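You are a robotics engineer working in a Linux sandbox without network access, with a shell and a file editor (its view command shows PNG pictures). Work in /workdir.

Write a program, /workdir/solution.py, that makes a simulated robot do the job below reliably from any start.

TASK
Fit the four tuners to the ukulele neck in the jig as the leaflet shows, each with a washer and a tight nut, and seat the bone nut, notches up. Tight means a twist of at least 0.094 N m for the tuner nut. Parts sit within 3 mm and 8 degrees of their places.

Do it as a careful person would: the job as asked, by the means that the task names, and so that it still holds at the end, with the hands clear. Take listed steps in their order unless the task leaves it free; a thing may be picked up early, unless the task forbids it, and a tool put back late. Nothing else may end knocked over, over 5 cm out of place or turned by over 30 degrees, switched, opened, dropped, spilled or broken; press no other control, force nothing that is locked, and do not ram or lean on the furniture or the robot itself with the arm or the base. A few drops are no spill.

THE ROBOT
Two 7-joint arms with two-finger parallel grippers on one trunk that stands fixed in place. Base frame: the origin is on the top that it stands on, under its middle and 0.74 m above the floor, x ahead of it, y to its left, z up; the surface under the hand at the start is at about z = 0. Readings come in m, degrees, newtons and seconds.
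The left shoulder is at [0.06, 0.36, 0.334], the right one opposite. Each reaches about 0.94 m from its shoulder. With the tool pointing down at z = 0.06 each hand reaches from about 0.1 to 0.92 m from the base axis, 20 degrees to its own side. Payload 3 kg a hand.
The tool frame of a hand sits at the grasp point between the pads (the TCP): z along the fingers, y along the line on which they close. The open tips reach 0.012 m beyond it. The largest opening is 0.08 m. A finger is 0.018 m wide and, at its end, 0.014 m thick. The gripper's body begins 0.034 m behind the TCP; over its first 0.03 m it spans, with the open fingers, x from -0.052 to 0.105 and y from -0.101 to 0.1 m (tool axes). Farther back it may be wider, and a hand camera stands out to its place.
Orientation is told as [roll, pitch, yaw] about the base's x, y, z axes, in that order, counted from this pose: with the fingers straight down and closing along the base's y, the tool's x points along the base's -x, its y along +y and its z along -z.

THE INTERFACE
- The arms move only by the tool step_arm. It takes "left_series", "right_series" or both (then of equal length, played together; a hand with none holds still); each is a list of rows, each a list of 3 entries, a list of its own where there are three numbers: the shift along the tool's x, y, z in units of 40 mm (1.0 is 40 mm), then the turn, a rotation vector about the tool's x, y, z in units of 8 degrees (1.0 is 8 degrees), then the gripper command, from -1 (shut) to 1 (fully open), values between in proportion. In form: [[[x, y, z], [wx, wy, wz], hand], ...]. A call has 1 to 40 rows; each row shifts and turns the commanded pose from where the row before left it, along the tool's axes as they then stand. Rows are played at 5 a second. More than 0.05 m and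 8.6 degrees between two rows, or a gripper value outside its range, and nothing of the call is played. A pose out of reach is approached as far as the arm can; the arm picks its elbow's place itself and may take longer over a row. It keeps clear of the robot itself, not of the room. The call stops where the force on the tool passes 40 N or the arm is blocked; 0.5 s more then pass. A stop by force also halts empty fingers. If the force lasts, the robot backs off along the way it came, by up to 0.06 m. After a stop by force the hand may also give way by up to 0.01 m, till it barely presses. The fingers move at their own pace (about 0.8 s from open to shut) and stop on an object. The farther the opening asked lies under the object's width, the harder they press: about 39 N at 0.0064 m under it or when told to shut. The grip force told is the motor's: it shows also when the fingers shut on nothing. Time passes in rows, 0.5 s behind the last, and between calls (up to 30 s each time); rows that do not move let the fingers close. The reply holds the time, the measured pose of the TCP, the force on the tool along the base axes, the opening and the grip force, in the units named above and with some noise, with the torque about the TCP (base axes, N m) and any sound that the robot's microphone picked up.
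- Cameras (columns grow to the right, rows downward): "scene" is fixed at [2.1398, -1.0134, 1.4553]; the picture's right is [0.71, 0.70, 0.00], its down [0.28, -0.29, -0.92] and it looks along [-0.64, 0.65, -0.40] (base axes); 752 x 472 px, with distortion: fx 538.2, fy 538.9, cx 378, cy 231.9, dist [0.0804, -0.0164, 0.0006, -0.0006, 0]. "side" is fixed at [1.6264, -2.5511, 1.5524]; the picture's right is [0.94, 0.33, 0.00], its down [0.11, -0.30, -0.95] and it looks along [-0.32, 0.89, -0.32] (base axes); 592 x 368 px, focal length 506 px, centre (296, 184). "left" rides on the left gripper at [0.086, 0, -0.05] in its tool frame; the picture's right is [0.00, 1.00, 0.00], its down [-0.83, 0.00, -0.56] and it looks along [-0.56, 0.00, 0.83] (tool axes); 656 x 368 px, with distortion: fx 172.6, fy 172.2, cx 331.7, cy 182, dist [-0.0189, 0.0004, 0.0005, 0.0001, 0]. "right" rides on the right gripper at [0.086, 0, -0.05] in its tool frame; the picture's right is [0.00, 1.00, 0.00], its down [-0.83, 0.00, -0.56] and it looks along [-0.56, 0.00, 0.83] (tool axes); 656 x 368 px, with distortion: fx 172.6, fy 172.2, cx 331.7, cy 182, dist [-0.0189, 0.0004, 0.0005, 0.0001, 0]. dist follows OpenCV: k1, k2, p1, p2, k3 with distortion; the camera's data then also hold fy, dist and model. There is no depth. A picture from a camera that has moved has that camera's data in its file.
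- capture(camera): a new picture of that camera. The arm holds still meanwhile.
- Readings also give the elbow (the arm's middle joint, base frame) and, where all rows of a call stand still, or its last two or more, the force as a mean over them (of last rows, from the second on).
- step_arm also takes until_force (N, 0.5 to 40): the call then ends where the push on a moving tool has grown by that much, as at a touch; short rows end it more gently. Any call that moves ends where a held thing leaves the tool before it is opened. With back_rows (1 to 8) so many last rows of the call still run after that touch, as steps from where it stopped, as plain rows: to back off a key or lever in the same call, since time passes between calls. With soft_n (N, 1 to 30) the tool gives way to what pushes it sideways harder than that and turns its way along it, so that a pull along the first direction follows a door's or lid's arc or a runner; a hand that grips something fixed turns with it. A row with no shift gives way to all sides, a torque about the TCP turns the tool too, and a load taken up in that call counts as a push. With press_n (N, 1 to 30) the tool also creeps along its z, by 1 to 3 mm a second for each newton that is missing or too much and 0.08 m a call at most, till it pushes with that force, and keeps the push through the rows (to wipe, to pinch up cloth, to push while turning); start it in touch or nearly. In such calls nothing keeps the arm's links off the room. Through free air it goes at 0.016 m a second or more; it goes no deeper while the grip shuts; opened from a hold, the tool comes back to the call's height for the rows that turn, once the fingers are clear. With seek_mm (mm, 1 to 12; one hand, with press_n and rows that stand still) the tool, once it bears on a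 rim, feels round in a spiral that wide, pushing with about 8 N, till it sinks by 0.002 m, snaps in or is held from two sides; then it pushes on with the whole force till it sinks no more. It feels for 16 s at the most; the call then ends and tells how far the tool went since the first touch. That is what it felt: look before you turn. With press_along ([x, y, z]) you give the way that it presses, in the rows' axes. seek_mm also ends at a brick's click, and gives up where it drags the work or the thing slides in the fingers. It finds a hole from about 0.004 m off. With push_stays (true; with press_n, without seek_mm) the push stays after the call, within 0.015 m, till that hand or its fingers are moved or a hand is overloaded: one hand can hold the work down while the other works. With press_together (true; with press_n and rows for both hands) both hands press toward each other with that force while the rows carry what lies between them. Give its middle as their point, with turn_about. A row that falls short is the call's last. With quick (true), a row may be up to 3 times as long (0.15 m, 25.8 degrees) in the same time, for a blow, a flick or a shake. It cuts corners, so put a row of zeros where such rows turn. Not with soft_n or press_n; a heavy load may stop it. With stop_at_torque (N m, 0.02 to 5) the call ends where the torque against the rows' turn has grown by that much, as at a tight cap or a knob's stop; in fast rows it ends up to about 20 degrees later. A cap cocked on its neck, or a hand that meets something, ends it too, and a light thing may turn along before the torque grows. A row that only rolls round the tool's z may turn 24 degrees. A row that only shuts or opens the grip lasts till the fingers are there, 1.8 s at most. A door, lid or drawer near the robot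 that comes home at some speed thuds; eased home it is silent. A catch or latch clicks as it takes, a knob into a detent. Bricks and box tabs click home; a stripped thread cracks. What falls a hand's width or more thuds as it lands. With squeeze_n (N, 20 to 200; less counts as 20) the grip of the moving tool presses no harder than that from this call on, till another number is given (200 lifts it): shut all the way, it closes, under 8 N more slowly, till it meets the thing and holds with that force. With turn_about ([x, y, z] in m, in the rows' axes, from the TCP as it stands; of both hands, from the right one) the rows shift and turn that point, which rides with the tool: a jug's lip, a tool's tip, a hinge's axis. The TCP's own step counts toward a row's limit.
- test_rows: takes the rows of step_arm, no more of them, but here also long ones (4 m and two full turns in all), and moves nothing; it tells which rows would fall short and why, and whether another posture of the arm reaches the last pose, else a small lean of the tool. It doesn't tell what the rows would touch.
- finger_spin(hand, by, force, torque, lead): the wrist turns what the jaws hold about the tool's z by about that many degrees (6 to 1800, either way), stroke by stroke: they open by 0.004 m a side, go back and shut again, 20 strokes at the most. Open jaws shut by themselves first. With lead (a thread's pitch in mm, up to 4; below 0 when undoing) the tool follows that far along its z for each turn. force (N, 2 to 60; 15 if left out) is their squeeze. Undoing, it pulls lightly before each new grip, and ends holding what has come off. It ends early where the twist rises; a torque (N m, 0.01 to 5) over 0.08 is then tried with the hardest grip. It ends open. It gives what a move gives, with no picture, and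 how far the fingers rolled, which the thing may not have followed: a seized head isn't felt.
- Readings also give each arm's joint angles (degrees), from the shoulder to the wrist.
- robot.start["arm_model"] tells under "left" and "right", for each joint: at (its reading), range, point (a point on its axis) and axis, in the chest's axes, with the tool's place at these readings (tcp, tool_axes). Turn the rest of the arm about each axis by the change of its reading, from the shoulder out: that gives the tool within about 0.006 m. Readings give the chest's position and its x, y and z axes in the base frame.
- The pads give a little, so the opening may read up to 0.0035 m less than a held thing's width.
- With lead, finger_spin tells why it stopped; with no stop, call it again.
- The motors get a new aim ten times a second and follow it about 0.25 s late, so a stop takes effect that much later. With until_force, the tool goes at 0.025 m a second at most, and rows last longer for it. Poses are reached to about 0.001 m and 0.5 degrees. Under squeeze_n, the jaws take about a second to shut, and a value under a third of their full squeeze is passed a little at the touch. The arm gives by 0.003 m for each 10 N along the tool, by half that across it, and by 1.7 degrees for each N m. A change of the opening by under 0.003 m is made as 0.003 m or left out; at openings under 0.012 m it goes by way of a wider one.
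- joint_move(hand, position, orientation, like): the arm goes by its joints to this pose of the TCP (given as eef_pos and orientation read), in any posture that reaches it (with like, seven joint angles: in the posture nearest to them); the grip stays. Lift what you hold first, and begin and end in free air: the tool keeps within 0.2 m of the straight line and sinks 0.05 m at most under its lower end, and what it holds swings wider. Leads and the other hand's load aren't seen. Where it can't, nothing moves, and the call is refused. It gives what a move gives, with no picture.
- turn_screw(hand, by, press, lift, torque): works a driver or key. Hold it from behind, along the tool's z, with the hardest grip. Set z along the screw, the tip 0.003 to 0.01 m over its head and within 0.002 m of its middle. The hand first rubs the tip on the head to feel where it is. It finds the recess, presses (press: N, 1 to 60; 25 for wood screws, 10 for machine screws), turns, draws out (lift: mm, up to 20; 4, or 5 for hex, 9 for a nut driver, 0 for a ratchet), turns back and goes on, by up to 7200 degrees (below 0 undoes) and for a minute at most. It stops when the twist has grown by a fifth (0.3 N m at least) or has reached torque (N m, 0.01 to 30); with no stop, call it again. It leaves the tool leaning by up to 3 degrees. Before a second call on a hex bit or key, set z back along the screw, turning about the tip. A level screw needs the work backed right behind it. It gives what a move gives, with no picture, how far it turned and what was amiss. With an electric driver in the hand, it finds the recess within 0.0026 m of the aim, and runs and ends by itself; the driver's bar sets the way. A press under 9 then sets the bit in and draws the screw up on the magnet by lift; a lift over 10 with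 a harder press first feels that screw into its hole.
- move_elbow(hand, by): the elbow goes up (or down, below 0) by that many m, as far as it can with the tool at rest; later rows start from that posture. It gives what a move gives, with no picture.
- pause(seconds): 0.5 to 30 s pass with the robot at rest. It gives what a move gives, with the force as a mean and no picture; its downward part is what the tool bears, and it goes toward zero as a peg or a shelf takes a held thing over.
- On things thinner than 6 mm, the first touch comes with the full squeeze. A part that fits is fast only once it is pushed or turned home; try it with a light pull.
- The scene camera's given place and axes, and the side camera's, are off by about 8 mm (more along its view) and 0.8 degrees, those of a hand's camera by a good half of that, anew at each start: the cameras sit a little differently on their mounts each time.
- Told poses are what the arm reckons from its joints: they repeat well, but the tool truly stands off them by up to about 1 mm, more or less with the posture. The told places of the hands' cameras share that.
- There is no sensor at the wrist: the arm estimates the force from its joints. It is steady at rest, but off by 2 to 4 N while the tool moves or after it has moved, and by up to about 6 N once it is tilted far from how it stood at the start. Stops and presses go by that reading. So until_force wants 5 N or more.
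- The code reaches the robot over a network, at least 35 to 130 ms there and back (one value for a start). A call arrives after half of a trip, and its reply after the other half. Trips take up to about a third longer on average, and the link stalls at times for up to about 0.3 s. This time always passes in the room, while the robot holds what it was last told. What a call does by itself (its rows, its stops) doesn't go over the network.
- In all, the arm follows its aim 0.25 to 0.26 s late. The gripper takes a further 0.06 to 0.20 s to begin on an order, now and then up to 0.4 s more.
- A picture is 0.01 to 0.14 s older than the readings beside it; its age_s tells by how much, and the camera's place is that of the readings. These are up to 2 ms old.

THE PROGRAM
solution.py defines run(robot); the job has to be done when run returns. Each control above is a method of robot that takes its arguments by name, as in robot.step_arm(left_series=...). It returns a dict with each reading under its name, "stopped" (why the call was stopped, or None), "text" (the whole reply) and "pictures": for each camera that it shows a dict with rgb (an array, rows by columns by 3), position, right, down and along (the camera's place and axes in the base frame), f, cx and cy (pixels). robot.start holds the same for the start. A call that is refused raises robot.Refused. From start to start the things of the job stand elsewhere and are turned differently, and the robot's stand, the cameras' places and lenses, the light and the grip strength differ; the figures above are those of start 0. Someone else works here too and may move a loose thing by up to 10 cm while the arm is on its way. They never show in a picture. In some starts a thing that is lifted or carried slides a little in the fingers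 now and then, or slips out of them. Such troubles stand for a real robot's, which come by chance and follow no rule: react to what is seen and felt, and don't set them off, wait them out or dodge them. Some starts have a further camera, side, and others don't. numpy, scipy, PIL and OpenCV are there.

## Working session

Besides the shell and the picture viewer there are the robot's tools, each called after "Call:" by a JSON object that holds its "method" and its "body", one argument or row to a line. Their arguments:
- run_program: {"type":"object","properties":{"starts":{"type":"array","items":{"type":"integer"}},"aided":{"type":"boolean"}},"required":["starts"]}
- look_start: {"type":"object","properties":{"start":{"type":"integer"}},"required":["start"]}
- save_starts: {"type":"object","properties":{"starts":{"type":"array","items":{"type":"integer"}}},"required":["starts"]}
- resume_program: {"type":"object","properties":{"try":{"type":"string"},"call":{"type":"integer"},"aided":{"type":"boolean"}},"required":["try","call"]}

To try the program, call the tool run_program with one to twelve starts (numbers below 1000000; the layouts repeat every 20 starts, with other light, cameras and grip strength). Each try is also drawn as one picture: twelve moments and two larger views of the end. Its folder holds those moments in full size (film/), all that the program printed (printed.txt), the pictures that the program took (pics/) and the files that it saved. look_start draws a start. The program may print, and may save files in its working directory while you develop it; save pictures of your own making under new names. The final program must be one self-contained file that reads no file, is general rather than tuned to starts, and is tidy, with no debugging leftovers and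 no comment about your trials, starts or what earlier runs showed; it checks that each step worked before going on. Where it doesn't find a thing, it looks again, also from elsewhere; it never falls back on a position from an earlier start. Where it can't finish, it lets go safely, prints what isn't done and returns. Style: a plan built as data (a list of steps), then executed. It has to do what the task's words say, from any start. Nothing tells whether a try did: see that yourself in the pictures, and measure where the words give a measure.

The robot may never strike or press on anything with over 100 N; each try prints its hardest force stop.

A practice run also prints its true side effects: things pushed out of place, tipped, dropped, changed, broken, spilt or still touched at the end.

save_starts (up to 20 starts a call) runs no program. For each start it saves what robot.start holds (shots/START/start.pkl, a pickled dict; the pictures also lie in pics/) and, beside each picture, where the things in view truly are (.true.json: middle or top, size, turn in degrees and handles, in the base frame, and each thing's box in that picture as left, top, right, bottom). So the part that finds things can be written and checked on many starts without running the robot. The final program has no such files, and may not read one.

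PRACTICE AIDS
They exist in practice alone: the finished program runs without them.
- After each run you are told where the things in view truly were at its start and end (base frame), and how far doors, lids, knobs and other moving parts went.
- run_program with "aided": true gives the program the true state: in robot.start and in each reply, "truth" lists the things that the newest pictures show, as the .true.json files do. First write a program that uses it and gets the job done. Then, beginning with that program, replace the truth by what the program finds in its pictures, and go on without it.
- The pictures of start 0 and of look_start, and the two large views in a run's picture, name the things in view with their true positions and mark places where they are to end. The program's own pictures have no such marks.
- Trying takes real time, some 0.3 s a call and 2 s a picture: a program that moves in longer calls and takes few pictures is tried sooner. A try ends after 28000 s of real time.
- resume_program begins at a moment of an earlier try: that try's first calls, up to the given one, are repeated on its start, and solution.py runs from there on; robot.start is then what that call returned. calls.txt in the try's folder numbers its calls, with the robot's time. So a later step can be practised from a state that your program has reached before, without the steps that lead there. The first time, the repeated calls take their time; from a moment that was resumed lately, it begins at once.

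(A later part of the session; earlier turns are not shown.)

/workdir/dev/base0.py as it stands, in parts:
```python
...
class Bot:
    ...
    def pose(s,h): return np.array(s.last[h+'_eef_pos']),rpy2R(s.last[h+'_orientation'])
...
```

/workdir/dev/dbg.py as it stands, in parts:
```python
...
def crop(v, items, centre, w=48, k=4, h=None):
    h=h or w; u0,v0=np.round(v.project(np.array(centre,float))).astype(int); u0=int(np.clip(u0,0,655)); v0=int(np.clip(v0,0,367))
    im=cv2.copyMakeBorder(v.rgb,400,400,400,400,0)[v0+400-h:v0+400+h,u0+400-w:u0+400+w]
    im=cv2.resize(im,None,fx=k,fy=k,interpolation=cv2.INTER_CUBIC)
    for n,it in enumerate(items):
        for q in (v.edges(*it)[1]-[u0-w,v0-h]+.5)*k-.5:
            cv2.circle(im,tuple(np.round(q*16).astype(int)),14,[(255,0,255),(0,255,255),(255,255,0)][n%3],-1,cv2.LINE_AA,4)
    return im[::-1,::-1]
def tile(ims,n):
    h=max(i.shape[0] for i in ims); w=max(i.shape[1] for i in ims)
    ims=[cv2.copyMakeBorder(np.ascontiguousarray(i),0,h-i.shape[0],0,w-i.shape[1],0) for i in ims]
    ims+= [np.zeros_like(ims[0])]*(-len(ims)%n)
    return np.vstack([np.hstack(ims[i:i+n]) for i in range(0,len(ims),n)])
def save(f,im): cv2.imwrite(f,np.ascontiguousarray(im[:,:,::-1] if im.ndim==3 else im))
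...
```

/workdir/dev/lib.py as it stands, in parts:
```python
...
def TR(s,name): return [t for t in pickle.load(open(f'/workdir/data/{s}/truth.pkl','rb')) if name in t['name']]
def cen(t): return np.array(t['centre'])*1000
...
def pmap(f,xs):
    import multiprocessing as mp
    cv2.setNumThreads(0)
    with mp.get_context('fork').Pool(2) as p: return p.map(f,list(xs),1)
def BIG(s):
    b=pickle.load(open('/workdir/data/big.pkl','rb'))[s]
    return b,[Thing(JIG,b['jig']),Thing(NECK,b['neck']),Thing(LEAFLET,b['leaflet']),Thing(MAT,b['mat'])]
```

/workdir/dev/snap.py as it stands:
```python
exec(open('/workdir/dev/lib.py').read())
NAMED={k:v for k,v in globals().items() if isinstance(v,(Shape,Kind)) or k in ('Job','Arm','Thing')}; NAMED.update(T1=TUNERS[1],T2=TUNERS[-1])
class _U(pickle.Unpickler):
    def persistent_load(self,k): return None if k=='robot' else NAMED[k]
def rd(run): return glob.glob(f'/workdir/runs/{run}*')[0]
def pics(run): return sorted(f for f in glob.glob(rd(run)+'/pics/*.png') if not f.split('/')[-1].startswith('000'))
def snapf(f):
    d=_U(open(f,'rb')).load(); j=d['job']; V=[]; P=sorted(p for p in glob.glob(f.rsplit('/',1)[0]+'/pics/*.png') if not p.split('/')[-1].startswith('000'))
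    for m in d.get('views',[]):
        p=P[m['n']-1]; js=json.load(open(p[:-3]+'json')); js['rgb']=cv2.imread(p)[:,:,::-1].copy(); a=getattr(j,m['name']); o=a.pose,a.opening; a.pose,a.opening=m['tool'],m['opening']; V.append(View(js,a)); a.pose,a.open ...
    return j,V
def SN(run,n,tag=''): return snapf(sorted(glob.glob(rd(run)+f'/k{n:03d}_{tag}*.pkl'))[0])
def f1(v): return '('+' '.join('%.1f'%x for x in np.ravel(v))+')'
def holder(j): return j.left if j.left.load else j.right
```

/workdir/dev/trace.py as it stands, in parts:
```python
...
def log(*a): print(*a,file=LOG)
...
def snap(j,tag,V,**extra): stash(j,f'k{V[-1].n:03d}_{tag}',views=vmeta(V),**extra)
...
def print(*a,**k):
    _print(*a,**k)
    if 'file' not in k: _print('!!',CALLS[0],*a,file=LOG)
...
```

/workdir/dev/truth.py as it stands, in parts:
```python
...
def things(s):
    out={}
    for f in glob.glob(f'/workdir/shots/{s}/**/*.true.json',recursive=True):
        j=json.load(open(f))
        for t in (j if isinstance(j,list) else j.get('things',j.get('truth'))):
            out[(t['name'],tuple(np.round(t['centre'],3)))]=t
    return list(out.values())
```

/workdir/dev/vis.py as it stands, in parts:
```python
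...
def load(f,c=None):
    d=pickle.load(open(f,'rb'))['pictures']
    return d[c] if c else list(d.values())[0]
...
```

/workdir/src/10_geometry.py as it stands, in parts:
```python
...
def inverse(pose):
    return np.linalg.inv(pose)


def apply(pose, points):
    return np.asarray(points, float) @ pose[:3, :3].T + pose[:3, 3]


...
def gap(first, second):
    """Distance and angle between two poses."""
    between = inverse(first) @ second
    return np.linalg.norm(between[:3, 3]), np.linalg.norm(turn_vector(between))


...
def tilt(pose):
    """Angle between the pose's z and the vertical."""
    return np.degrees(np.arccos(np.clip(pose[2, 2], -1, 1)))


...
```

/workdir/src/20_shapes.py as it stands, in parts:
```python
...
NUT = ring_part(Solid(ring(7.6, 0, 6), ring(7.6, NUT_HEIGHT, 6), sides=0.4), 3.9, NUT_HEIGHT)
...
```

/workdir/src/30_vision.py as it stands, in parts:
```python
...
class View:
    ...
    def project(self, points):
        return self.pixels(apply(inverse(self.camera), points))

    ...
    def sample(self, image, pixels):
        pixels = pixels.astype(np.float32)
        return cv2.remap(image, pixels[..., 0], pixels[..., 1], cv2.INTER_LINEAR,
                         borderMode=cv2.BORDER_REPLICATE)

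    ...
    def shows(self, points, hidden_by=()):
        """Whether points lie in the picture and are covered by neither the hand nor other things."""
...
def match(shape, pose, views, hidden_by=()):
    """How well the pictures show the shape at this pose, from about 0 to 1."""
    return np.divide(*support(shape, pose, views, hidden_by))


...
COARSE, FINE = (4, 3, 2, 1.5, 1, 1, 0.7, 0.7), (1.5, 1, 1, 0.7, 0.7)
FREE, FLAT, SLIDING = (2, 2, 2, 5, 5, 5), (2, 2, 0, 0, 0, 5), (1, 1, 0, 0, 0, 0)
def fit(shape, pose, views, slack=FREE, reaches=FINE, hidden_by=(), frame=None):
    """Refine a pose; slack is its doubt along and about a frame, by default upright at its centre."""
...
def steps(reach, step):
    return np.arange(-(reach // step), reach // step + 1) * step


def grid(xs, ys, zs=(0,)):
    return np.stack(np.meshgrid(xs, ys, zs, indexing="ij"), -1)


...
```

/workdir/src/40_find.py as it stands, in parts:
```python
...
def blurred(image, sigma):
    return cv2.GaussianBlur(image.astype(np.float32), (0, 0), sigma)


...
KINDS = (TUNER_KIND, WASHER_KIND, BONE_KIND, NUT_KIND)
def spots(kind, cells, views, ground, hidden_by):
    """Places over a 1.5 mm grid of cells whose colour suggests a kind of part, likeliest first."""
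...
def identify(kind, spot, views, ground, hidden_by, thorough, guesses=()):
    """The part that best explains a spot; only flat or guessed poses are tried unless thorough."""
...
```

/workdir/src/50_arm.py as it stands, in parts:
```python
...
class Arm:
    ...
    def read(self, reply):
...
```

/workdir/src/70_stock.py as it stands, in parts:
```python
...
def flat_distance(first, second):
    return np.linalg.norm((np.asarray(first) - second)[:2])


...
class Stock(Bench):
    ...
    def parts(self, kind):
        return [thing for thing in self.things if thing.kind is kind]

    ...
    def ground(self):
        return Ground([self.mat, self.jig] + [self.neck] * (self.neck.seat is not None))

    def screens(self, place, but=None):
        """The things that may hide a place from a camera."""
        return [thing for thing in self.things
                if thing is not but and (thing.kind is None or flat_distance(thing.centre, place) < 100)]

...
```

```bash
cd /workdir; grep -v "noticed\|look" runs/035_start0/log.txt | cut -c1-120 | sed -n '1,48p'
```

```text
== 0 find the jig and the neck call 0 real 0
 fixtures jig [388.68 -27.53   0.  ] yaw 0.2 tilt 0.0 0.50 neck (165.0 0.3 -10.8) y-0 t0 s0.00 true+19.1 0.60 leaf (179.
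== 1 calibrate the left camera call 11 real 31
!! 28 calibrate the left camera: the left camera's pictures do not agree on the jig
 fixtures jig [375.24 -40.54   0.  ] yaw -0.0 tilt 0.0 0.68 neck (164.8 0.6 -11.2) y0 t0 s0.00 true+1.4 0.69 leaf (166.1
 cal left [374.97 -40.14   0.  ] yaw -0.2 tilt 0.0 0.83
== 2 find the small parts call 57 real 114
 survey (70.0 350.0 10.0)
== 3 calibrate the right camera call 72 real 150
 cal right [375.24 -40.38   0.  ] yaw -0.0 tilt 0.0 0.83
== 4 find the tuners call 89 real 172
 survey (70.0 -350.0 10.0)
== 5 put in tuner 1 call 104 real 204
  hover 35 m0.62 w203 (-0.0 0.3 0.0)
  take right tuner True tilt 0 yaw -38 open+14 cost 0 w6.5 miss (0.4 0.0 0.1)
   STOP 123 step_arm stopped in row 18 (right hand): the held thing left the tool; the commanded pose is now the measure
  jig 35 (0.0 0.0) m0.47
!! 123 put in tuner 1: the right arm was stopped on its way
 survey (79.6 -201.9 122.8)
  hover 44 m0.60 w172 (-0.3 -0.1 0.0)
  take right tuner True tilt 0 yaw -244 open+14 cost 0 w6.5 miss (-0.5 0.0 -0.1)
  jig 47 (-0.2 0.3) m0.73
  hold 48 m 0.25 0.23 0.22 0.23 w6.5 true (-0.3 0.7 -1.0) 
   tap (0.5 0.3 7.9) touch
   tap (0.6 0.2 7.8) touch
   tap (0.3 0.8 7.7) touch
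   tap (-1.1 0.6 7.6) touch
   tap (-0.8 -0.8 8.0) touch
   tap (0.4 -0.4 8.1) touch
   tap (2.0 -0.2 8.1) touch
   tap (0.7 0.8 7.8) touch
   tap (0.5 1.3 7.7) touch
   tap (-1.6 1.7 7.8) touch
   tap (-1.2 0.5 7.2) touch
   tap (-1.2 -1.3 8.2) touch
   tap (0.0 -2.1 8.4) touch
   tap (0.6 -0.4 8.4) touch
!! 196 put in tuner 1: the part does not go into its place
  set aside tuner- (107.1 -305.5 10.6) y165 t0 s0.61 true+90.0
 survey (156.4 -345.1 31.1)
  hover 60 m0.62 w205 (0.7 -0.0 0.0)
  take right tuner True tilt 0 yaw 19 open+14 cost 0 w6.5 miss (0.7 0.0 -0.0)
  jig 63 (0.1 0.0) m0.77
  hold 64 m 0.45 0.44 0.37 0.47 w6.5 true (0.3 1.0 -0.5) 
   tap (0.1 -0.5 -0.2) touch
== 6 put in tuner 2 call 272 real 447
  hover 71 m0.60 w208 (0.6 0.2 0.0)
  take right tuner True tilt 10 yaw 26 open+14 cost 5 w6.5 miss (0.1 0.0 -0.4)
```

```bash
cd /workdir; cat > dev/around.sh <<'E'
#!/bin/bash
# around.sh folder pattern before after
grep -B${3:-3} -A${4:-0} -- "$2" runs/$1/log.txt | cut -c1-${5:-125} | sed 's/ true+[0-9.]*//; s/step_arm stopped in/st/'
E
chmod +x dev/around.sh; for s in 0 15 17; do echo "#### $s"; awk '/^== /{if(buf~/does not get tight/)printf "%s",buf; buf=""} {buf=buf $0 "\n"}' runs/035_start$s/log.txt | grep -v "hover\|jig\|noticed" | cut -c1-110 | sed 's/ moved.*//; s/   spin/ spin/' | awk '/^ spin/{printf "%s/%s%s ",$2,$5,(NF>5?"*"$7:""); s=1; next} {if(s)print ""; s=0; print}'; done
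```

```text
#### 0
== 17 screw on and tighten nut 3 call 835 real 1994
  look 208 nut (206.8 266.4 10.0) y61 t0 s0.81 true+0.6
  take left nut True tilt 0 yaw -60 open+14 cost 0 w12.0 miss (0.2 0.0 0.5)
  hold 213 m 0.14 0.14 0.15 0.16 w12.0 true (0.3 1.0 1.3) 
   tap (0.1 -0.4 8.4) touch
720.0/93.6) 720.0/92.1) 720.0/90.5) 254.0/89.8)*twist 720.0/90.2) 404.0/89.2)*twist 
!! 876 screw on and tighten nut 3: the nut does not get tight on its washer
  look 216 nut (97.9 422.3 0.0) y61 t0 s0.77 true+0.3
!! 893 screw on and tighten nut 3: the jaws met something on their way down
  look 220 nut (17.8 -171.7 73.3) y63 t3 s0.58 true+0.7
61.0/86.2)*twist 179.0/86.6)*twist #### 15
== 17 screw on and tighten nut 3 call 568 real 1518
  look 147 nut (194.8 342.6 10.0) y-5 t0 s0.78 true+0.5
  take left nut True tilt 0 yaw -65 open+14 cost 0 w12.3 miss (0.3 0.0 -0.2)
  hold 152 m 0.43 0.43 0.41 0.34 w12.3 true (0.2 -0.4 -0.4) 
   tap (0.2 -0.5 6.9) touch
681.0/91.5) 660.0/90.1) 720.0/90.1) 111.0/89.8)*twist 288.0/89.4) 234.0/89.4)*twist 
!! 606 screw on and tighten nut 3: the nut does not get tight on its washer
  look 155 nut (-19.4 -126.3 72.0) y54 t0 s0.54 true+1.8
!! 619 screw on and tighten nut 3: the nut on the post cannot be reached
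  look 158 nut (55.5 303.3 10.0) y121 t0 s0.79 true+0.6
  take left nut True tilt 0 yaw -59 open+14 cost 0 w12.3 miss (0.3 0.0 -0.1)
  hold 163 m 0.17 0.09 0.17 0.24 w12.3 true (0.5 0.5 -0.6) 
   tap (0.1 -0.2 5.7) free
720.0/92.6) 720.0/92.8) 720.0/92.6) 720.0/92.8) 720.0/92.9) 720.0/93.2) 720.0/94.2) 720.0/94.2) 
!! 666 screw on and tighten nut 3: the nut does not get tight on its washer
  look 166 nut (-17.9 -126.3 79.8) y-145 t2 s0.50 true+0.8
  look 166 nut (-17.2 -127.6 79.0) y161 t10 s0.39 true+1.1
720.0/92.3) 720.0/92.9) 720.0/93.5) 720.0/94.3) 720.0/94.4) 720.0/94.9) 720.0/95.7) 720.0/95.9) 
!! 695 screw on and tighten nut 3: the nut does not get tight on its washer
  look 170 nut (-16.5 -130.6 79.5) y154 t32 s0.43 true+2.5
  look 170 nut (-18.1 -126.8 80.2) y-148 t5 s0.60 true+0.5
  take right nut True tilt 22 yaw -240 open+14 cost 30 w14.2 miss (-0.6 0.0 0.1)
  set aside nut (46.9 -272.2 12.0) y-0 t5 s0.43 true+120.1
  look 174 nut (-19.1 -127.3 72.0) y56 t0 s0.42 true+1.9
!! 730 screw on and tighten nut 3: the nut on the post cannot be reached
  look 177 nut (50.9 -274.8 10.0) y62 t0 s0.80 true+0.5
  take right nut True tilt 0 yaw -238 open+14 cost 0 w12.3 miss (0.6 0.0 -0.1)
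  hold 182 m 0.48 0.49 0.52 0.36 w12.3 true (-0.4 -0.3 -0.2) 
   tap (-0.0 0.5 6.7) touch
720.0/90.2) 720.0/88.3) 720.0/86.6) 18.0/86.4)*twist 2.0/86.3)*twist #### 17
== 18 screw on and tighten nut 4 call 785 real 2169
  look 196 nut (120.2 301.1 10.0) y1 t0 s0.74 true+0.4
  take left nut True tilt 0 yaw -59 open+14 cost 0 w12.3 miss (-0.4 0.0 0.4)
  hold 201 m 0.42 0.24 0.31 0.08 w12.3 true (-0.6 0.1 -1.2) 
   tap (0.7 -0.6 8.2) touch
720.0/92.7) 720.0/91.3) 720.0/89.9) 157.0/89.3)*twist 60.0/88.9)*twist 
!! 825 screw on and tighten nut 4: the nut does not get tight on its washer
  look 204 nut (-18.4 -172.5 73.7) y-17 t6 s0.57 true+0.6
60.0/86.4)*twist 231.0/86.5)*twist 
```

```bash
cd /workdir; for s in 1 3 6 8 10; do echo "#### $s"; awk '/^== 1[5-8]/{on=1} /^== 19/{on=0} on' runs/035_start$s/log.txt | grep "^   spin\|^   tap" | awk '/spin/{printf "%d/%s%s ",$2,$5,(NF>5?"*":""); next} {printf "\n%s,%s,%s %s ",$2,$3,$4,$5}'; echo; done; grep -n "spin" runs/035_start6/calls.txt | head -6; grep "^==" runs/035_start6/log.txt | awk '{printf "%s ",$NF}'; grep "spin" runs/035_start6/log.txt | head -5
```

```text
#### 1

(0.0,0.0,8.4) touch 720/92.5) 720/89.5) 720/87.8) 17/87.6)* 296/86.4)* 
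(-0.5,0.9,7.2) touch 720/91.2) 720/89.0) 720/86.7) 17/86.5)* 2/86.3)* 
(0.6,0.0,7.8) touch 720/92.6) 720/89.9) 720/87.0) 27/87.0)* 61/86.3)* 
#### 3

(-0.3,-0.2,6.6) touch 720/91.2) 720/88.4) 720/86.1) 38/86.1)* 61/86.5)* 
(-0.1,-0.5,6.9) touch 720/91.1) 720/88.1) 720/85.9) 195/86.0)* 60/86.4)* 
(0.1,-0.2,7.0) touch 720/90.4) 720/88.1) 720/85.9) 37/86.7)* 234/86.0)* 
#### 6

(-0.2,-0.3,7.0) touch 720/91.0) 720/88.9) 720/86.6) 12/86.4)* 2/86.2)* 
(0.8,0.1,6.8) touch 681/91.0) 660/88.3) 660/85.2) 143/85.3)* 2/87.2)* 
(0.5,-0.3,6.6) touch 720/90.3) 720/87.5) 720/85.6) 31/86.4)* 2/86.2)* 
(-0.2,-0.0,6.2) touch 720/90.6) 720/88.0) 720/85.3) 22/86.1)* 2/86.8)* 
#### 8

(-0.4,-0.1,6.8) touch 720/90.6) 720/89.5) 720/86.1) 17/87.1)* 262/86.3)* 
(0.2,-0.2,6.5) touch 720/91.9) 720/89.4) 720/86.2) 28/87.0)* 123/86.8)* 
(0.2,0.4,6.8) touch 720/91.8) 720/88.8) 720/88.0) 38/87.9)* 247/87.0)* 
(-0.0,0.5,2.4) free 720/89.8) 720/88.4) 720/89.3) 720/89.1) 720/88.9) 720/88.8) 720/88.5) 720/89.1) 
(-0.3,-0.1,2.9) free 720/88.5) 720/88.2) 720/87.8) 720/88.0) 720/88.2) 720/88.2) 720/88.1) 720/87.9) 
#### 10

(-0.2,-0.5,6.5) touch 720/90.9) 720/87.7) 680/85.9)* 2/86.7)* 
(-0.4,-0.1,7.2) touch 720/91.8) 720/89.2) 720/86.4) 18/86.3)* 2/86.7)* 
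(-0.4,-0.2,6.6) touch 720/91.2) 720/88.0) 720/85.4) 18/86.3)* 2/87.3)* 
(-0.2,0.0,7.2) touch 720/91.6) 720/89.3) 720/86.2) 17/87.1)* 2/87.1)* 
566:566 693.9 s finger_spin
567:567 742.9 s finger_spin
568:568 794.8 s finger_spin
569:569 806.7 s finger_spin
570:570 818.3 s finger_spin
603:603 919.8 s finger_spin
0 31 54 82 104 141 238 305 360 406 406 463 535 593 643 695 1061 1587 2053 2425 2486    spin 720.0 (394.4 -66.7 91.0) 
   spin 720.0 (394.7 -66.4 88.9) 
   spin 720.0 (394.4 -66.1 86.6) 
   spin 12.0 (394.6 -66.3 86.4) the twist at the wrist rose to the torque asked fo
   spin 2.0 (394.7 -65.8 86.2) the twist at the wrist rose to the torque asked fo
```

```bash
cd /workdir; for s in 2 12 17 0 1; do echo "## $s"; awk '/^== 10/{on=1} /^== 11/{on=0} on' runs/035_start$s/log.txt | cut -c1-150 | head -$([ $s = 2 -o $s = 12 ] && echo 9 || echo 16) | sed 's/ leaf.*//' | grep -v "^=="; done
```

```text
## 2
  jig 82 (-0.0 0.2) m0.53
  neck at (165.4 0.8 -9.5) (-0.4 -0.8 0.3)
  hover 83 m0.56 w277 (-0.1 4.8 0.0)
!! 304 lower the neck over the posts: the part has moved
!! 317 lower the neck over the posts: the jig and the neck were not both found
  jig 89 (0.1 -0.2) m0.56
  neck at (165.2 0.6 -9.5) (-0.4 -0.8 0.2)
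  hover 90 m0.56 w275 (-0.2 4.3 0.0)
## 12
  jig 70 (0.2 0.1) m0.55
  neck at (199.6 -96.6 -14.9) (1.1 6.1 0.6)
  hover 71 m0.61 w280 (1.7 3.9 -0.0)
!! 267 lower the neck over the posts: the part has moved
!! 280 lower the neck over the posts: the jig and the neck were not both found
  jig 77 (-0.1 -0.1) m0.57
  neck at (199.7 -96.7 -14.9) (1.1 6.1 0.5)
  hover 78 m0.61 w279 (1.7 3.4 -0.0)
## 17
  jig 84 (0.2 0.1) m0.65
  neck at (183.1 65.8 -10.5) (-0.1 0.3 2.3)
  hover 85 m0.54 w272 (2.5 3.0 0.0)
!! 330 lower the neck over the posts: the part has moved
 fixtures jig [426.03 109.89   0.  ] yaw -0.0 tilt 0.0 0.42 neck (178.2 66.2 -12.2) y2 t1 s0.00 true+0.3 0.71
  jig 91 (-1.1 0.1) m0.66
  neck at (185.3 66.1 -12.4) (0.1 0.7 1.9)
  hover 92 m0.52 w273 (-0.4 -1.4 -0.0)
  take left neck True tilt 1 yaw -88 open+14 cost 0 w40.2 miss (-0.1 0.0 1.1)
  watch 93 head (-0.0 0.7 41.9) (-0.1 -1.1 -0.3) corr (0.1 0.9 0.4) m0.67
  watch 94 head (-1.2 -0.4 38.1) (-0.1 -0.7 -0.3) corr (-0.1 -0.4 -0.3) m0.68
  watch 95 head (0.9 0.5 35.5) (-0.1 0.1 0.2) corr (-0.1 0.1 -0.1) m0.70
  watch 96 head (0.6 0.2 25.7) (-0.2 0.3 0.3) corr (0.2 -0.1 0.3) m0.69
  watch 97 head (-0.4 0.0 13.7) (0.0 0.3 -0.1) corr (0.1 -0.1 0.3) m0.52
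  watch 98 head (0.1 0.0 6.2) (-1.6 0.1 0.3) corr (0.7 0.3 1.0) m0.36
## 0
  jig 112 (0.0 0.1) m0.57
  neck at (165.0 0.0 -11.3) (0.1 0.2 0.1)
  hover 113 m0.65 w274 (-0.8 0.2 0.0)
  take left neck True tilt 0 yaw -90 open+14 cost 0 w40.0 miss (-0.3 0.0 0.2)
  watch 114 head (0.7 -0.3 41.8) (0.2 0.3 0.0) corr (0.3 -0.5 -0.0) m0.71
  watch 115 head (0.2 0.2 38.6) (-0.2 -0.1 0.1) corr (0.1 0.2 -0.2) m0.66
  watch 116 head (0.1 0.2 35.9) (-0.4 -0.1 0.0) corr (-0.2 0.3 0.3) m0.64
  watch 117 head (0.4 -0.6 32.2) (-2.3 0.2 0.1) corr (0.1 -0.1 7.3) m0.60
  watch 118 head (-0.1 0.2 23.5) (-3.0 0.0 0.0) corr (0.2 0.3 9.3) m0.57
  watch 119 head (0.1 -0.4 5.7) (-0.6 0.1 0.1) corr (-0.2 -0.6 0.4) m0.42
  neck at (-0.3 -0.5 -0.3) (-0.1 -0.0 -0.2)
## 1
  jig 78 (0.2 0.1) m0.64
  neck at (198.5 205.4 -39.8) (1.7 14.4 173.2)
  hover 79 m0.68 w277 (0.3 2.4 0.0)
  take left neck True tilt 10 yaw 84 open+14 cost 0 w40.0 miss (0.4 0.0 0.2)
  watch 80 head (-1.5 -3.2 41.7) (0.6 0.5 -0.5) corr (-1.5 -3.5 -0.0) m0.61
  watch 81 head (0.0 -0.3 37.3) (0.3 0.1 0.0) corr (-0.2 0.1 0.0) m0.61
  watch 82 head (0.1 0.3 34.5) (0.3 0.4 0.0) corr (0.0 -0.0 -0.2) m0.62
  watch 83 head (-0.3 0.1 25.3) (-0.0 0.0 0.0) corr (0.2 0.0 -0.1) m0.59
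  watch 84 head (0.2 -0.1 15.0) (0.1 -0.6 0.0) corr (0.2 -0.1 0.3) m0.50
  watch 85 head (0.2 -0.0 4.7) (-0.1 0.8 -0.0) corr (-0.3 0.1 -0.5) m0.40
  neck at (0.3 0.1 0.1) (0.2 -0.1 -0.1)
```

```bash
cd /workdir; awk '/^== 10/{on=1} /^== 11/{on=0} on' runs/035_start3/log.txt | cut -c1-150 | tail -4; grep "noticed" runs/035_start3/log.txt | grep -v "washer\|tuner" | cut -c1-90;  awk '/^== 18/{on=1} on' runs/035_start3/log.txt | cut -c1-120 | sed 's/ true+[0-9.]*//'
```

```text
  watch 78 head (0.3 -0.2 24.9) (0.1 -0.3 -0.0) corr (0.2 0.1 -0.2) m0.62
  watch 79 head (0.4 -0.3 14.4) (-0.1 -0.5 -0.1) corr (-0.1 -0.5 0.6) m0.50
  watch 80 head (0.6 0.4 4.1) (0.2 -0.7 -0.2) corr (-0.2 0.2 -0.1) m0.42
  neck at (0.5 0.6 -0.3) (-0.0 -0.2 0.4)
  noticed 13 bone nut (61.4 364.8 -1.0) y90 t9 s0.63 true+1.2
  noticed 13 nut (193.9 298.5 10.0) y31 t0 s0.62 true+0.6
  noticed 13 nut (189.8 261.4 10.0) y-15 t0 s0.55 true+0.6
  noticed 13 nut (-108.3 306.3 0.0) y63 t0 s0.55 true+302.0
  noticed 13 nut (-45.6 212.2 16.3) y25 t21 s0.44 true+240.9
  noticed 70 nut (-90.8 287.1 17.0) y65 t83 s0.56 true+278.7
  noticed 158 nut (-95.7 226.4 4.3) y103 t84 s0.39 true+140.3
  noticed 164 nut (-49.7 259.4 15.4) y56 t10 s0.39 true+114.6
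  noticed 167 nut (7.0 203.9 76.6) y39 t16 s0.48 true+202.6
  noticed 174 nut (12.3 203.2 84.1) y-32 t68 s0.50 true+209.4
  noticed 177 nut (17.1 195.0 86.6) y144 t90 s0.34 true+213.8
  noticed 184 nut (-51.6 255.6 19.7) y58 t13 s0.45 true+393.0
  noticed 187 nut (-67.3 179.8 18.3) y102 t82 s0.65 true+188.7
  noticed 190 nut (-114.8 193.2 1.5) y34 t44 s0.41 true+175.9
  noticed 193 nut (-68.2 148.8 15.5) y-15 t70 s0.53 true+219.5
  noticed 199 nut (-68.2 60.1 18.3) y76 t72 s0.48 true+201.0
  noticed 207 nut (-48.9 205.0 30.4) y158 t68 s0.52 true+339.4
  noticed 210 nut (-2.9 255.5 15.3) y-9 t16 s0.41 true+140.1
  noticed 213 nut (-16.8 199.7 85.2) y153 t56 s0.64 true+196.0
== 18 screw on and tighten nut 4 call 612 real 2080
  look 158 nut (-87.8 296.2 15.6) y-176 t75 s0.34 moved 9.7
  noticed 158 nut (-95.7 226.4 4.3) y103 t84 s0.39
  look 161 nut (-95.2 231.0 3.1) y93 t89 s0.42 moved 4.9
!! 630 screw on and tighten nut 4: there is no room to take hold of the part
  look 164 nut (-95.7 230.8 12.7) y86 t88 s0.42 moved 9.6
  noticed 164 nut (-49.7 259.4 15.4) y56 t10 s0.39
  look 167 nut (-49.8 258.8 15.4) y56 t3 s0.32 moved 0.4
  noticed 167 nut (7.0 203.9 76.6) y39 t16 s0.48
  look 170 nut (10.8 191.2 84.3) y144 t72 s0.45 moved 11.0
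  hover 171 m0.03 w81 (0.3 0.8 0.0)
!! 663 screw on and tighten nut 4: the part has moved
  look 174 nut (3.9 194.8 83.6) y-48 t63 s0.37 moved 7.4
  noticed 174 nut (12.3 203.2 84.1) y-32 t68 s0.50
  look 177 nut (17.0 198.8 89.1) y-97 t71 s0.40 moved 8.1
  noticed 177 nut (17.1 195.0 86.6) y144 t90 s0.34
  look 180 nut (15.9 189.2 89.5) y77 t73 s0.51 moved 7.2
  hover 181 m0.02 w59 (-0.2 -0.0 0.0)
!! 695 screw on and tighten nut 4: the part has moved
  look 184 nut (13.3 189.0 88.4) y70 t65 s0.34 moved 2.8
  noticed 184 nut (-51.6 255.6 19.7) y58 t13 s0.45
  look 187 nut (-49.0 256.6 15.4) y4 t4 s0.39 moved 5.3
  noticed 187 nut (-67.3 179.8 18.3) y102 t82 s0.65
  look 190 nut (-55.4 173.6 31.3) y-130 t61 s0.41 moved 16.5
  noticed 190 nut (-114.8 193.2 1.5) y34 t44 s0.41
  look 193 nut (-121.1 194.4 6.7) y-87 t89 s0.38 moved 8.0
  noticed 193 nut (-68.2 148.8 15.5) y-15 t70 s0.53
  look 196 nut (-68.5 141.5 17.0) y92 t88 s0.43 moved 7.0
!! 741 screw on and tighten nut 4: there is no room to take hold of the part
  look 199 nut (-64.7 149.4 30.2) y65 t70 s0.41 moved 16.7
  noticed 199 nut (-68.2 60.1 18.3) y76 t72 s0.48
  look 202 nut (-61.8 65.3 20.0) y-136 t64 s0.35 moved 5.9
 survey (-63.2 59.2 19.3)
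  noticed 207 nut (-48.9 205.0 30.4) y158 t68 s0.52
  look 210 nut (-52.2 203.1 29.0) y123 t67 s0.23 moved 3.9
  noticed 210 nut (-2.9 255.5 15.3) y-9 t16 s0.41
  look 213 nut (-4.1 254.7 15.3) y-11 t27 s0.34 moved 1.0
  noticed 213 nut (-16.8 199.7 85.2) y153 t56 s0.64
  look 216 nut (-17.5 203.2 82.6) y-55 t69 s0.43 moved 4.0
  hover 217 m0.34 w33 (-0.7 0.6 0.0)
!! 813 screw on and tighten nut 4: the jaws did not close on the part
  look 220 nut (-16.8 201.2 77.2) y-56 t68 s0.43 moved 5.7
!! 824 screw on and tighten nut 4: there is no room to take hold of the part
!! 824 Not done: screw on and tighten nut 4; seat the bone nut
== 99 let go call 824 real 2399
== 20 move the hands clear call 825 real 2402
end real 2406 calls 827
```

```bash
cd /workdir; awk '/^== 4 /{on=1} /^== 10/{on=0} on' runs/035_start8/log.txt | grep -v "hover\|hold\|jig\|tap"| cut -c1-120; echo; awk '/^== 11/{on=1} /^== 15/{on=0} on' runs/035_start8/log.txt | grep "look.*7[0-9]\.[0-9])\|tap\|!!" | cut -c1-100
```

```text
== 4 find the tuners call 60 real 112
 survey (70.0 -350.0 10.0)
  noticed 23 tuner (17.2 -251.6 10.0) y-16 t0 s0.59 true+2.0
  noticed 23 tuner- (128.2 -288.4 10.0) y58 t0 s0.51 true+2.3
  noticed 23 tuner- (17.5 -392.8 0.0) y39 t0 s0.48 true+2.2
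  noticed 23 tuner- (128.2 -288.4 10.0) y58 t0 s0.54 true+2.3
== 5 put in tuner 1 call 75 real 169
  look 26 tuner (16.0 -251.9 10.0) y-15 t0 s0.60 true+1.3 moved 1.1
  take right tuner True tilt 0 yaw 60 open+14 cost 0 w6.7 miss (0.3 0.0 1.0)
  look 34 tuner (19.8 -127.3 47.9) y-0 t1 s0.52 true+0.2 moved 0.6
== 6 put in tuner 2 call 119 real 222
  look 37 tuner- (127.9 -288.4 10.0) y59 t0 s0.57 true+1.9 moved 0.5
  look 37 tuner- (127.8 -288.6 10.0) y59 t0 s0.57 true+1.7 moved 0.7
  take right tuner True tilt 0 yaw -1 open+14 cost 0 w6.7 miss (0.4 0.0 -0.3)
  look 45 tuner- (-18.5 -127.0 48.5) y-180 t1 s0.52 true+1.2 moved 1.0
== 7 put in tuner 3 call 167 real 281
  look 48 tuner (134.3 -230.1 12.6) y-76 t93 s0.09 true+178.5 moved 48.9
  noticed 48 tuner (53.7 -175.7 33.9) y-103 t25 s0.35 true+77.9
  look 51 tuner- (16.4 -393.2 0.0) y40 t0 s0.57 true+1.4 moved 1.1
  take right tuner True tilt 0 yaw -20 open+14 cost 0 w6.8 miss (0.2 0.0 -0.7)
  look 59 tuner- (-18.8 -173.4 48.5) y178 t0 s0.54 true+0.8 moved 0.7
== 8 put in tuner 4 call 217 real 344
  look 62 tuner- (46.5 -213.9 55.8) y-67 t96 s0.17 true+77.2 moved 12.4
  noticed 62 tuner (19.9 -126.8 48.5) y-0 t1 s0.47 true+1.1
  look 65 tuner (19.6 -127.1 47.8) y-0 t1 s0.56 true+0.5 moved 0.8
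== 9 make room for the neck call 235 real 376

   tap (-0.4 0.2 8.1) free
  look 88 washer (-19.0 -172.5 72.0) y-4 t0 s0.46 true+0.4 moved 0.5
   tap (-0.6 0.0 10.0) free
  look 99 washer (19.0 -173.4 72.0) y-58 t0 s0.68 true+1.1 moved 0.4
   tap (-0.2 0.6 8.9) free
  look 110 washer (-18.1 -127.5 72.0) y-90 t0 s0.45 true+0.2 moved 1.0
   tap (0.5 0.0 9.8) free
  look 121 washer (18.3 -126.3 72.0) y1 t0 s0.47 true+0.5 moved 1.0
```

```bash
cd /workdir; cat > dev/t_a.py <<'E'
exec(open('/workdir/dev/snap.py').read())
PARTS=pickle.load(open('/workdir/data/parts.pkl','rb'))
ims=[]
for n in (70,158):
  for f in sorted(glob.glob(f'/workdir/runs/035_start3/k{n:03d}_look*.pkl'))[:1]:
    j,V=snapf(f)
    for k,side,pose,*r in PARTS[3]:
        if k=='nut' and tilt(pose)>20:
            L=inverse(j.jig.pose)@pose; q=fit(NUT,pose,V,FREE,COARSE[3:]); h=j.screens(pose[:3,3]); print(n,f1(L[:3,3]),tilt(pose),[round(match(NUT,q,[v],h[:4]),2) for v in V],gap(q,pose),[t['centre'] for t in TR(3,'tuner nut')])
            ims+=[crop(v,[(NUT,q,h[:4])],apply(pose,NUT.centre),40,4) for v in V]
save('v/a.png',tile(ims,6))
E
OMP_NUM_THREADS=1 python3 dev/t_a.py; grep -n "look 70\|look 6[5-9]\|look 7[1-4]" runs/035_start3/log.txt | cut -c1-100
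```

```text
57:  look 67 tuner (19.7 -173.5 47.4) y0 t1 s0.51 true+1.1 moved 0.7
59:  look 70 nut (-46.6 212.0 24.9) y-35 t63 s0.28 true+242.7 moved 7.4
60:  look 70 washer (-46.2 258.3 18.0) y1 t0 s0.79 true+0.3 moved 0.2Traceback (most recent call last):
  File "/workdir/dev/t_a.py", line 11, in <module>
    save('v/a.png',tile(ims,6))
                   ~~~~^^^^^^^
  File "/workdir/dev/dbg.py", line 17, in tile
    h=max(i.shape[0] for i in ims); w=max(i.shape[1] for i in ims)
ValueError: max() iterable argument is empty
```

View /workdir/v/a.png

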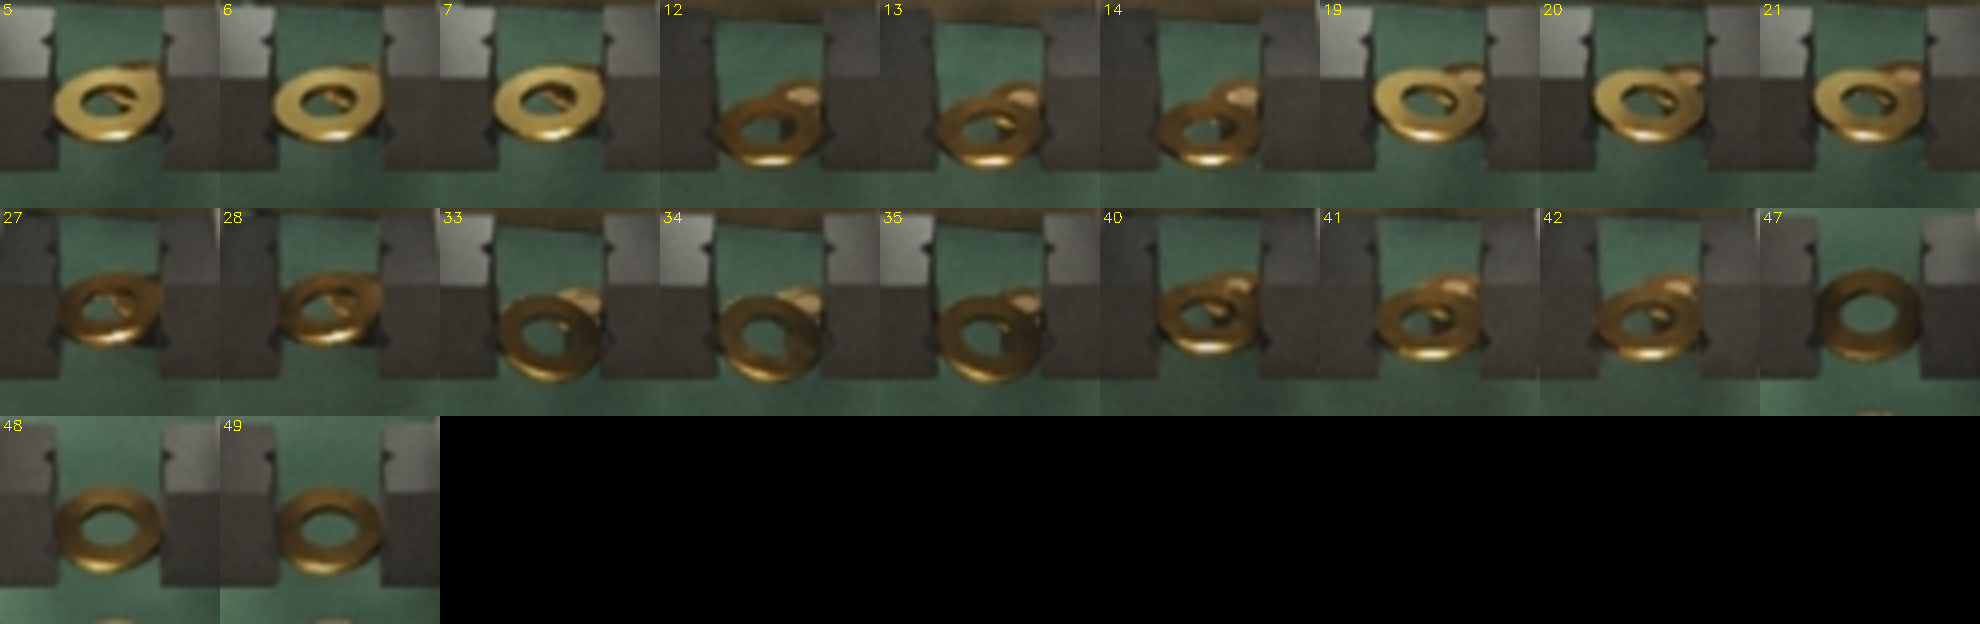

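```bash
cd /workdir; cat > dev/t_a.py <<'E'
exec(open('/workdir/dev/snap.py').read())
PARTS=pickle.load(open('/workdir/data/parts.pkl','rb'))
for s in (3,11):
  b,T=BIG(s)
  print(s,[(f1(apply(inverse(b['jig']),cen(t)))) for t in TR(s,'tuner nut')],[(f1((inverse(b['jig'])@p[2])[:3,3]),round(tilt(p[2]))) for p in PARTS[s] if p[0]=='nut'])
print(TR(3,'tuner nut')[0])
ims=[]
j,V=snapf('/workdir/runs/035_start3/k013_survey.pkl')
for v in V: ims.append(crop(v,[],apply(j.jig.pose,(-50,270,10)),80,2,60))
j,V=snapf(glob.glob('/workdir/runs/035_start3/k070_look*')[0])
for v in V: ims.append(crop(v,[],apply(j.jig.pose,(-50,270,10)),160,1,120))
save('v/a.png',tile(ims,4))
E
OMP_NUM_THREADS=1 python3 dev/t_a.py
```

```text
3 ['(190.3 261.0 13.0)', '(194.3 298.0 13.0)', '(-107.7 306.1 3.0)', '(-85.7 366.1 8.0)'] [('(190.1 261.0 10.0)', 0), ('(194.3 298.0 10.0)', 0), ('(-107.6 306.0 0.0)', 0)]
11 ['(-13.4 369.2 3.0)', '(203.7 287.3 13.0)', '(113.6 366.2 7.0)', '(211.7 331.3 13.0)'] [('(-12.9 368.9 0.0)', 0), ('(203.6 287.4 10.0)', 0), ('(211.8 331.2 10.0)', 0)]
{'name': 'tuner nut', 'centre': [0.615, 0.221, 0.013], 'size': [0.013, 0.015, 0.006], 'yaw': 11.0, 'tilt': 0, 'foot_top_z': [0.01, 0.016]}
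```

View /workdir/v/a.png

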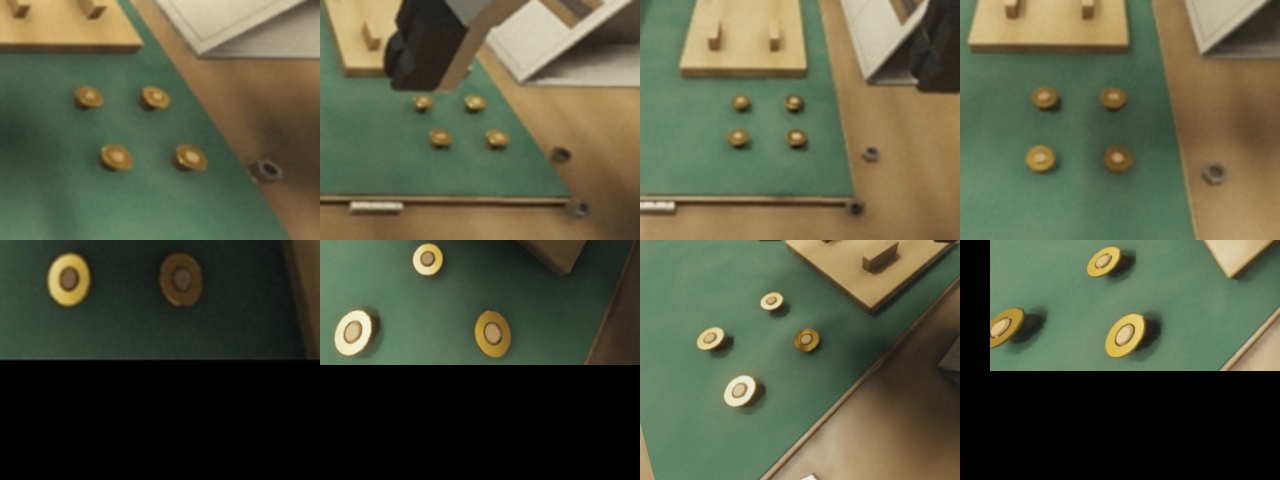

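```bash
cd /workdir
cat > dev/t_b.py <<'E'
exec(open('/workdir/dev/snap.py').read())
def cuemean(kind,part,views,hid):
    out=[]
    for v in views:
        c=part.centre
        if not v.shows(c[None],hid)[0]: continue
        P=c+grid(steps(24,1.5),steps(24,1.5))[:,:,0]; m=kind.cue(v.sample(v.rgb,v.project(P))); out.append(blurred(m,kind.spot_size/1.5)[16,16])
    return out
def one(a):
    kindname,f,s=a; j,V=snapf(f); kind=next(k for k in KINDS if k.name==kindname); out=[]
    centre=apply(j.mat.pose,(70,350,10)); g=j.ground(); cells=centre+grid(steps(230,1.5),steps(230,1.5))[:,:,0]
    tr=[cen(t) for t in TR(s,'tuner nut')]; others=[cen(t) for t in TR(s,'bone')+TR(s,'washer')]
    for i,sp in enumerate([p for p in spots(kind,cells,V,g,j.things[:4]) if apply(inverse(j.mat.pose),p)[0]<258][:12]):
        if min(flat_distance(sp,o) for o in others)<12: continue
        h=j.things[:4]; a=identify(kind,sp,V,g,h,False); b=identify(kind,sp,V,g,h,True) if a.score<.55 else a
        d=min(np.linalg.norm(b.centre-t) for t in tr); c=cuemean(kind,b,V,h)
        out.append((s,i,d<4,a.score,b.score,tilt(b.pose),np.median(c) if c else 0,f1(apply(inverse(j.jig.pose),b.centre))))
    return out
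R=sum(pmap(one,[('nut',sorted(glob.glob(f'/workdir/runs/035_start{s}/k*_survey.pkl'))[0],s) for s in (0,1,2,3,6,8,10,12,15,17)]),[])
T=[r for r in R if r[2]]; F=[r for r in R if not r[2]]
print(len(T),'true; rank',[r[1] for r in T]); print('score',sorted(round(r[4],2) for r in T)); print('cue',sorted(round(float(r[6]),2) for r in T))
print('false',len(F))
for r in sorted(F,key=lambda r:-r[4])[:22]: print(r[0],r[1],'%.2f %.2f t%.0f cue %.2f'%r[3:7],r[7])
E
time OMP_NUM_THREADS=1 python3 dev/t_b.py | sed 's/np.float64//g'
```

```text
40 true; rank [1, 2, 3, 4, 0, 1, 3, 4, 0, 3, 4, 6, 0, 1, 3, 7, 1, 2, 3, 4, 0, 1, 2, 5, 0, 1, 2, 3, 0, 2, 3, 4, 0, 1, 2, 4, 0, 1, 3, 5]
score [(0.42), (0.43), (0.5), (0.55), (0.55), (0.56), (0.56), (0.57), (0.57), (0.6), (0.6), (0.6), (0.61), (0.61), (0.61), (0.61), (0.62), (0.62), (0.62), (0.62), (0.64), (0.64), (0.65), (0.65), (0.65), (0.65), (0.66), (0.66), (0.66), (0.68), (0.69), (0.7), (0.7), (0.71), (0.72), (0.72), (0.73), (0.73), (0.74), (0.75)]
cue [0.05, 0.06, 0.07, 0.07, 0.08, 0.08, 0.08, 0.09, 0.09, 0.09, 0.09, 0.09, 0.09, 0.1, 0.1, 0.1, 0.1, 0.1, 0.1, 0.1, 0.11, 0.11, 0.11, 0.11, 0.11, 0.11, 0.11, 0.11, 0.11, 0.12, 0.12, 0.12, 0.12, 0.13, 0.13, 0.13, 0.14, 0.14, 0.16, 0.16]
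false 68
15 9 0.54 0.58 t41 cue 0.01 (-36.6 217.3 24.4)
12 9 0.29 0.57 t90 cue -0.01 (22.5 168.6 29.6)
3 10 0.44 0.57 t46 cue -0.00 (-39.4 214.0 19.2)
12 7 0.41 0.56 t47 cue -0.00 (-47.2 212.3 17.9)
15 8 0.56 0.56 t38 cue 0.01 (-44.4 215.6 23.0)
2 8 0.42 0.56 t42 cue -0.00 (-39.1 217.4 23.2)
10 11 0.42 0.54 t42 cue -0.01 (-39.2 216.0 22.5)
6 7 0.50 0.52 t22 cue 0.00 (-46.5 303.7 17.3)
8 11 0.35 0.51 t21 cue 0.00 (-46.4 305.0 17.4)
3 9 0.30 0.51 t57 cue 0.01 (-131.0 203.4 9.5)
10 10 0.44 0.51 t6 cue 0.00 (-46.8 303.6 17.1)
17 10 0.48 0.50 t21 cue -0.10 (-46.3 304.7 17.9)
17 8 0.49 0.49 t43 cue -0.01 (-36.7 212.7 19.0)
6 6 0.46 0.47 t45 cue 0.01 (-32.1 215.3 21.4)
8 8 0.45 0.47 t43 cue 0.01 (-37.6 211.7 17.2)
0 6 0.49 0.47 t44 cue -0.02 (-37.2 214.2 20.6)
12 5 0.11 0.46 t47 cue -0.00 (3.1 214.1 19.7)
12 6 0.26 0.46 t47 cue -0.01 (21.1 214.6 20.3)
15 7 0.11 0.44 t45 cue 0.00 (19.3 213.7 19.9)
8 9 0.29 0.44 t45 cue 0.01 (-19.3 213.9 19.4)
3 4 0.27 0.43 t46 cue -0.01 (18.7 214.6 19.7)
2 10 0.34 0.43 t48 cue 0.00 (-17.4 213.7 19.2)
real	0m26.366s
user	0m50.242s
sys	0m0.364s
```

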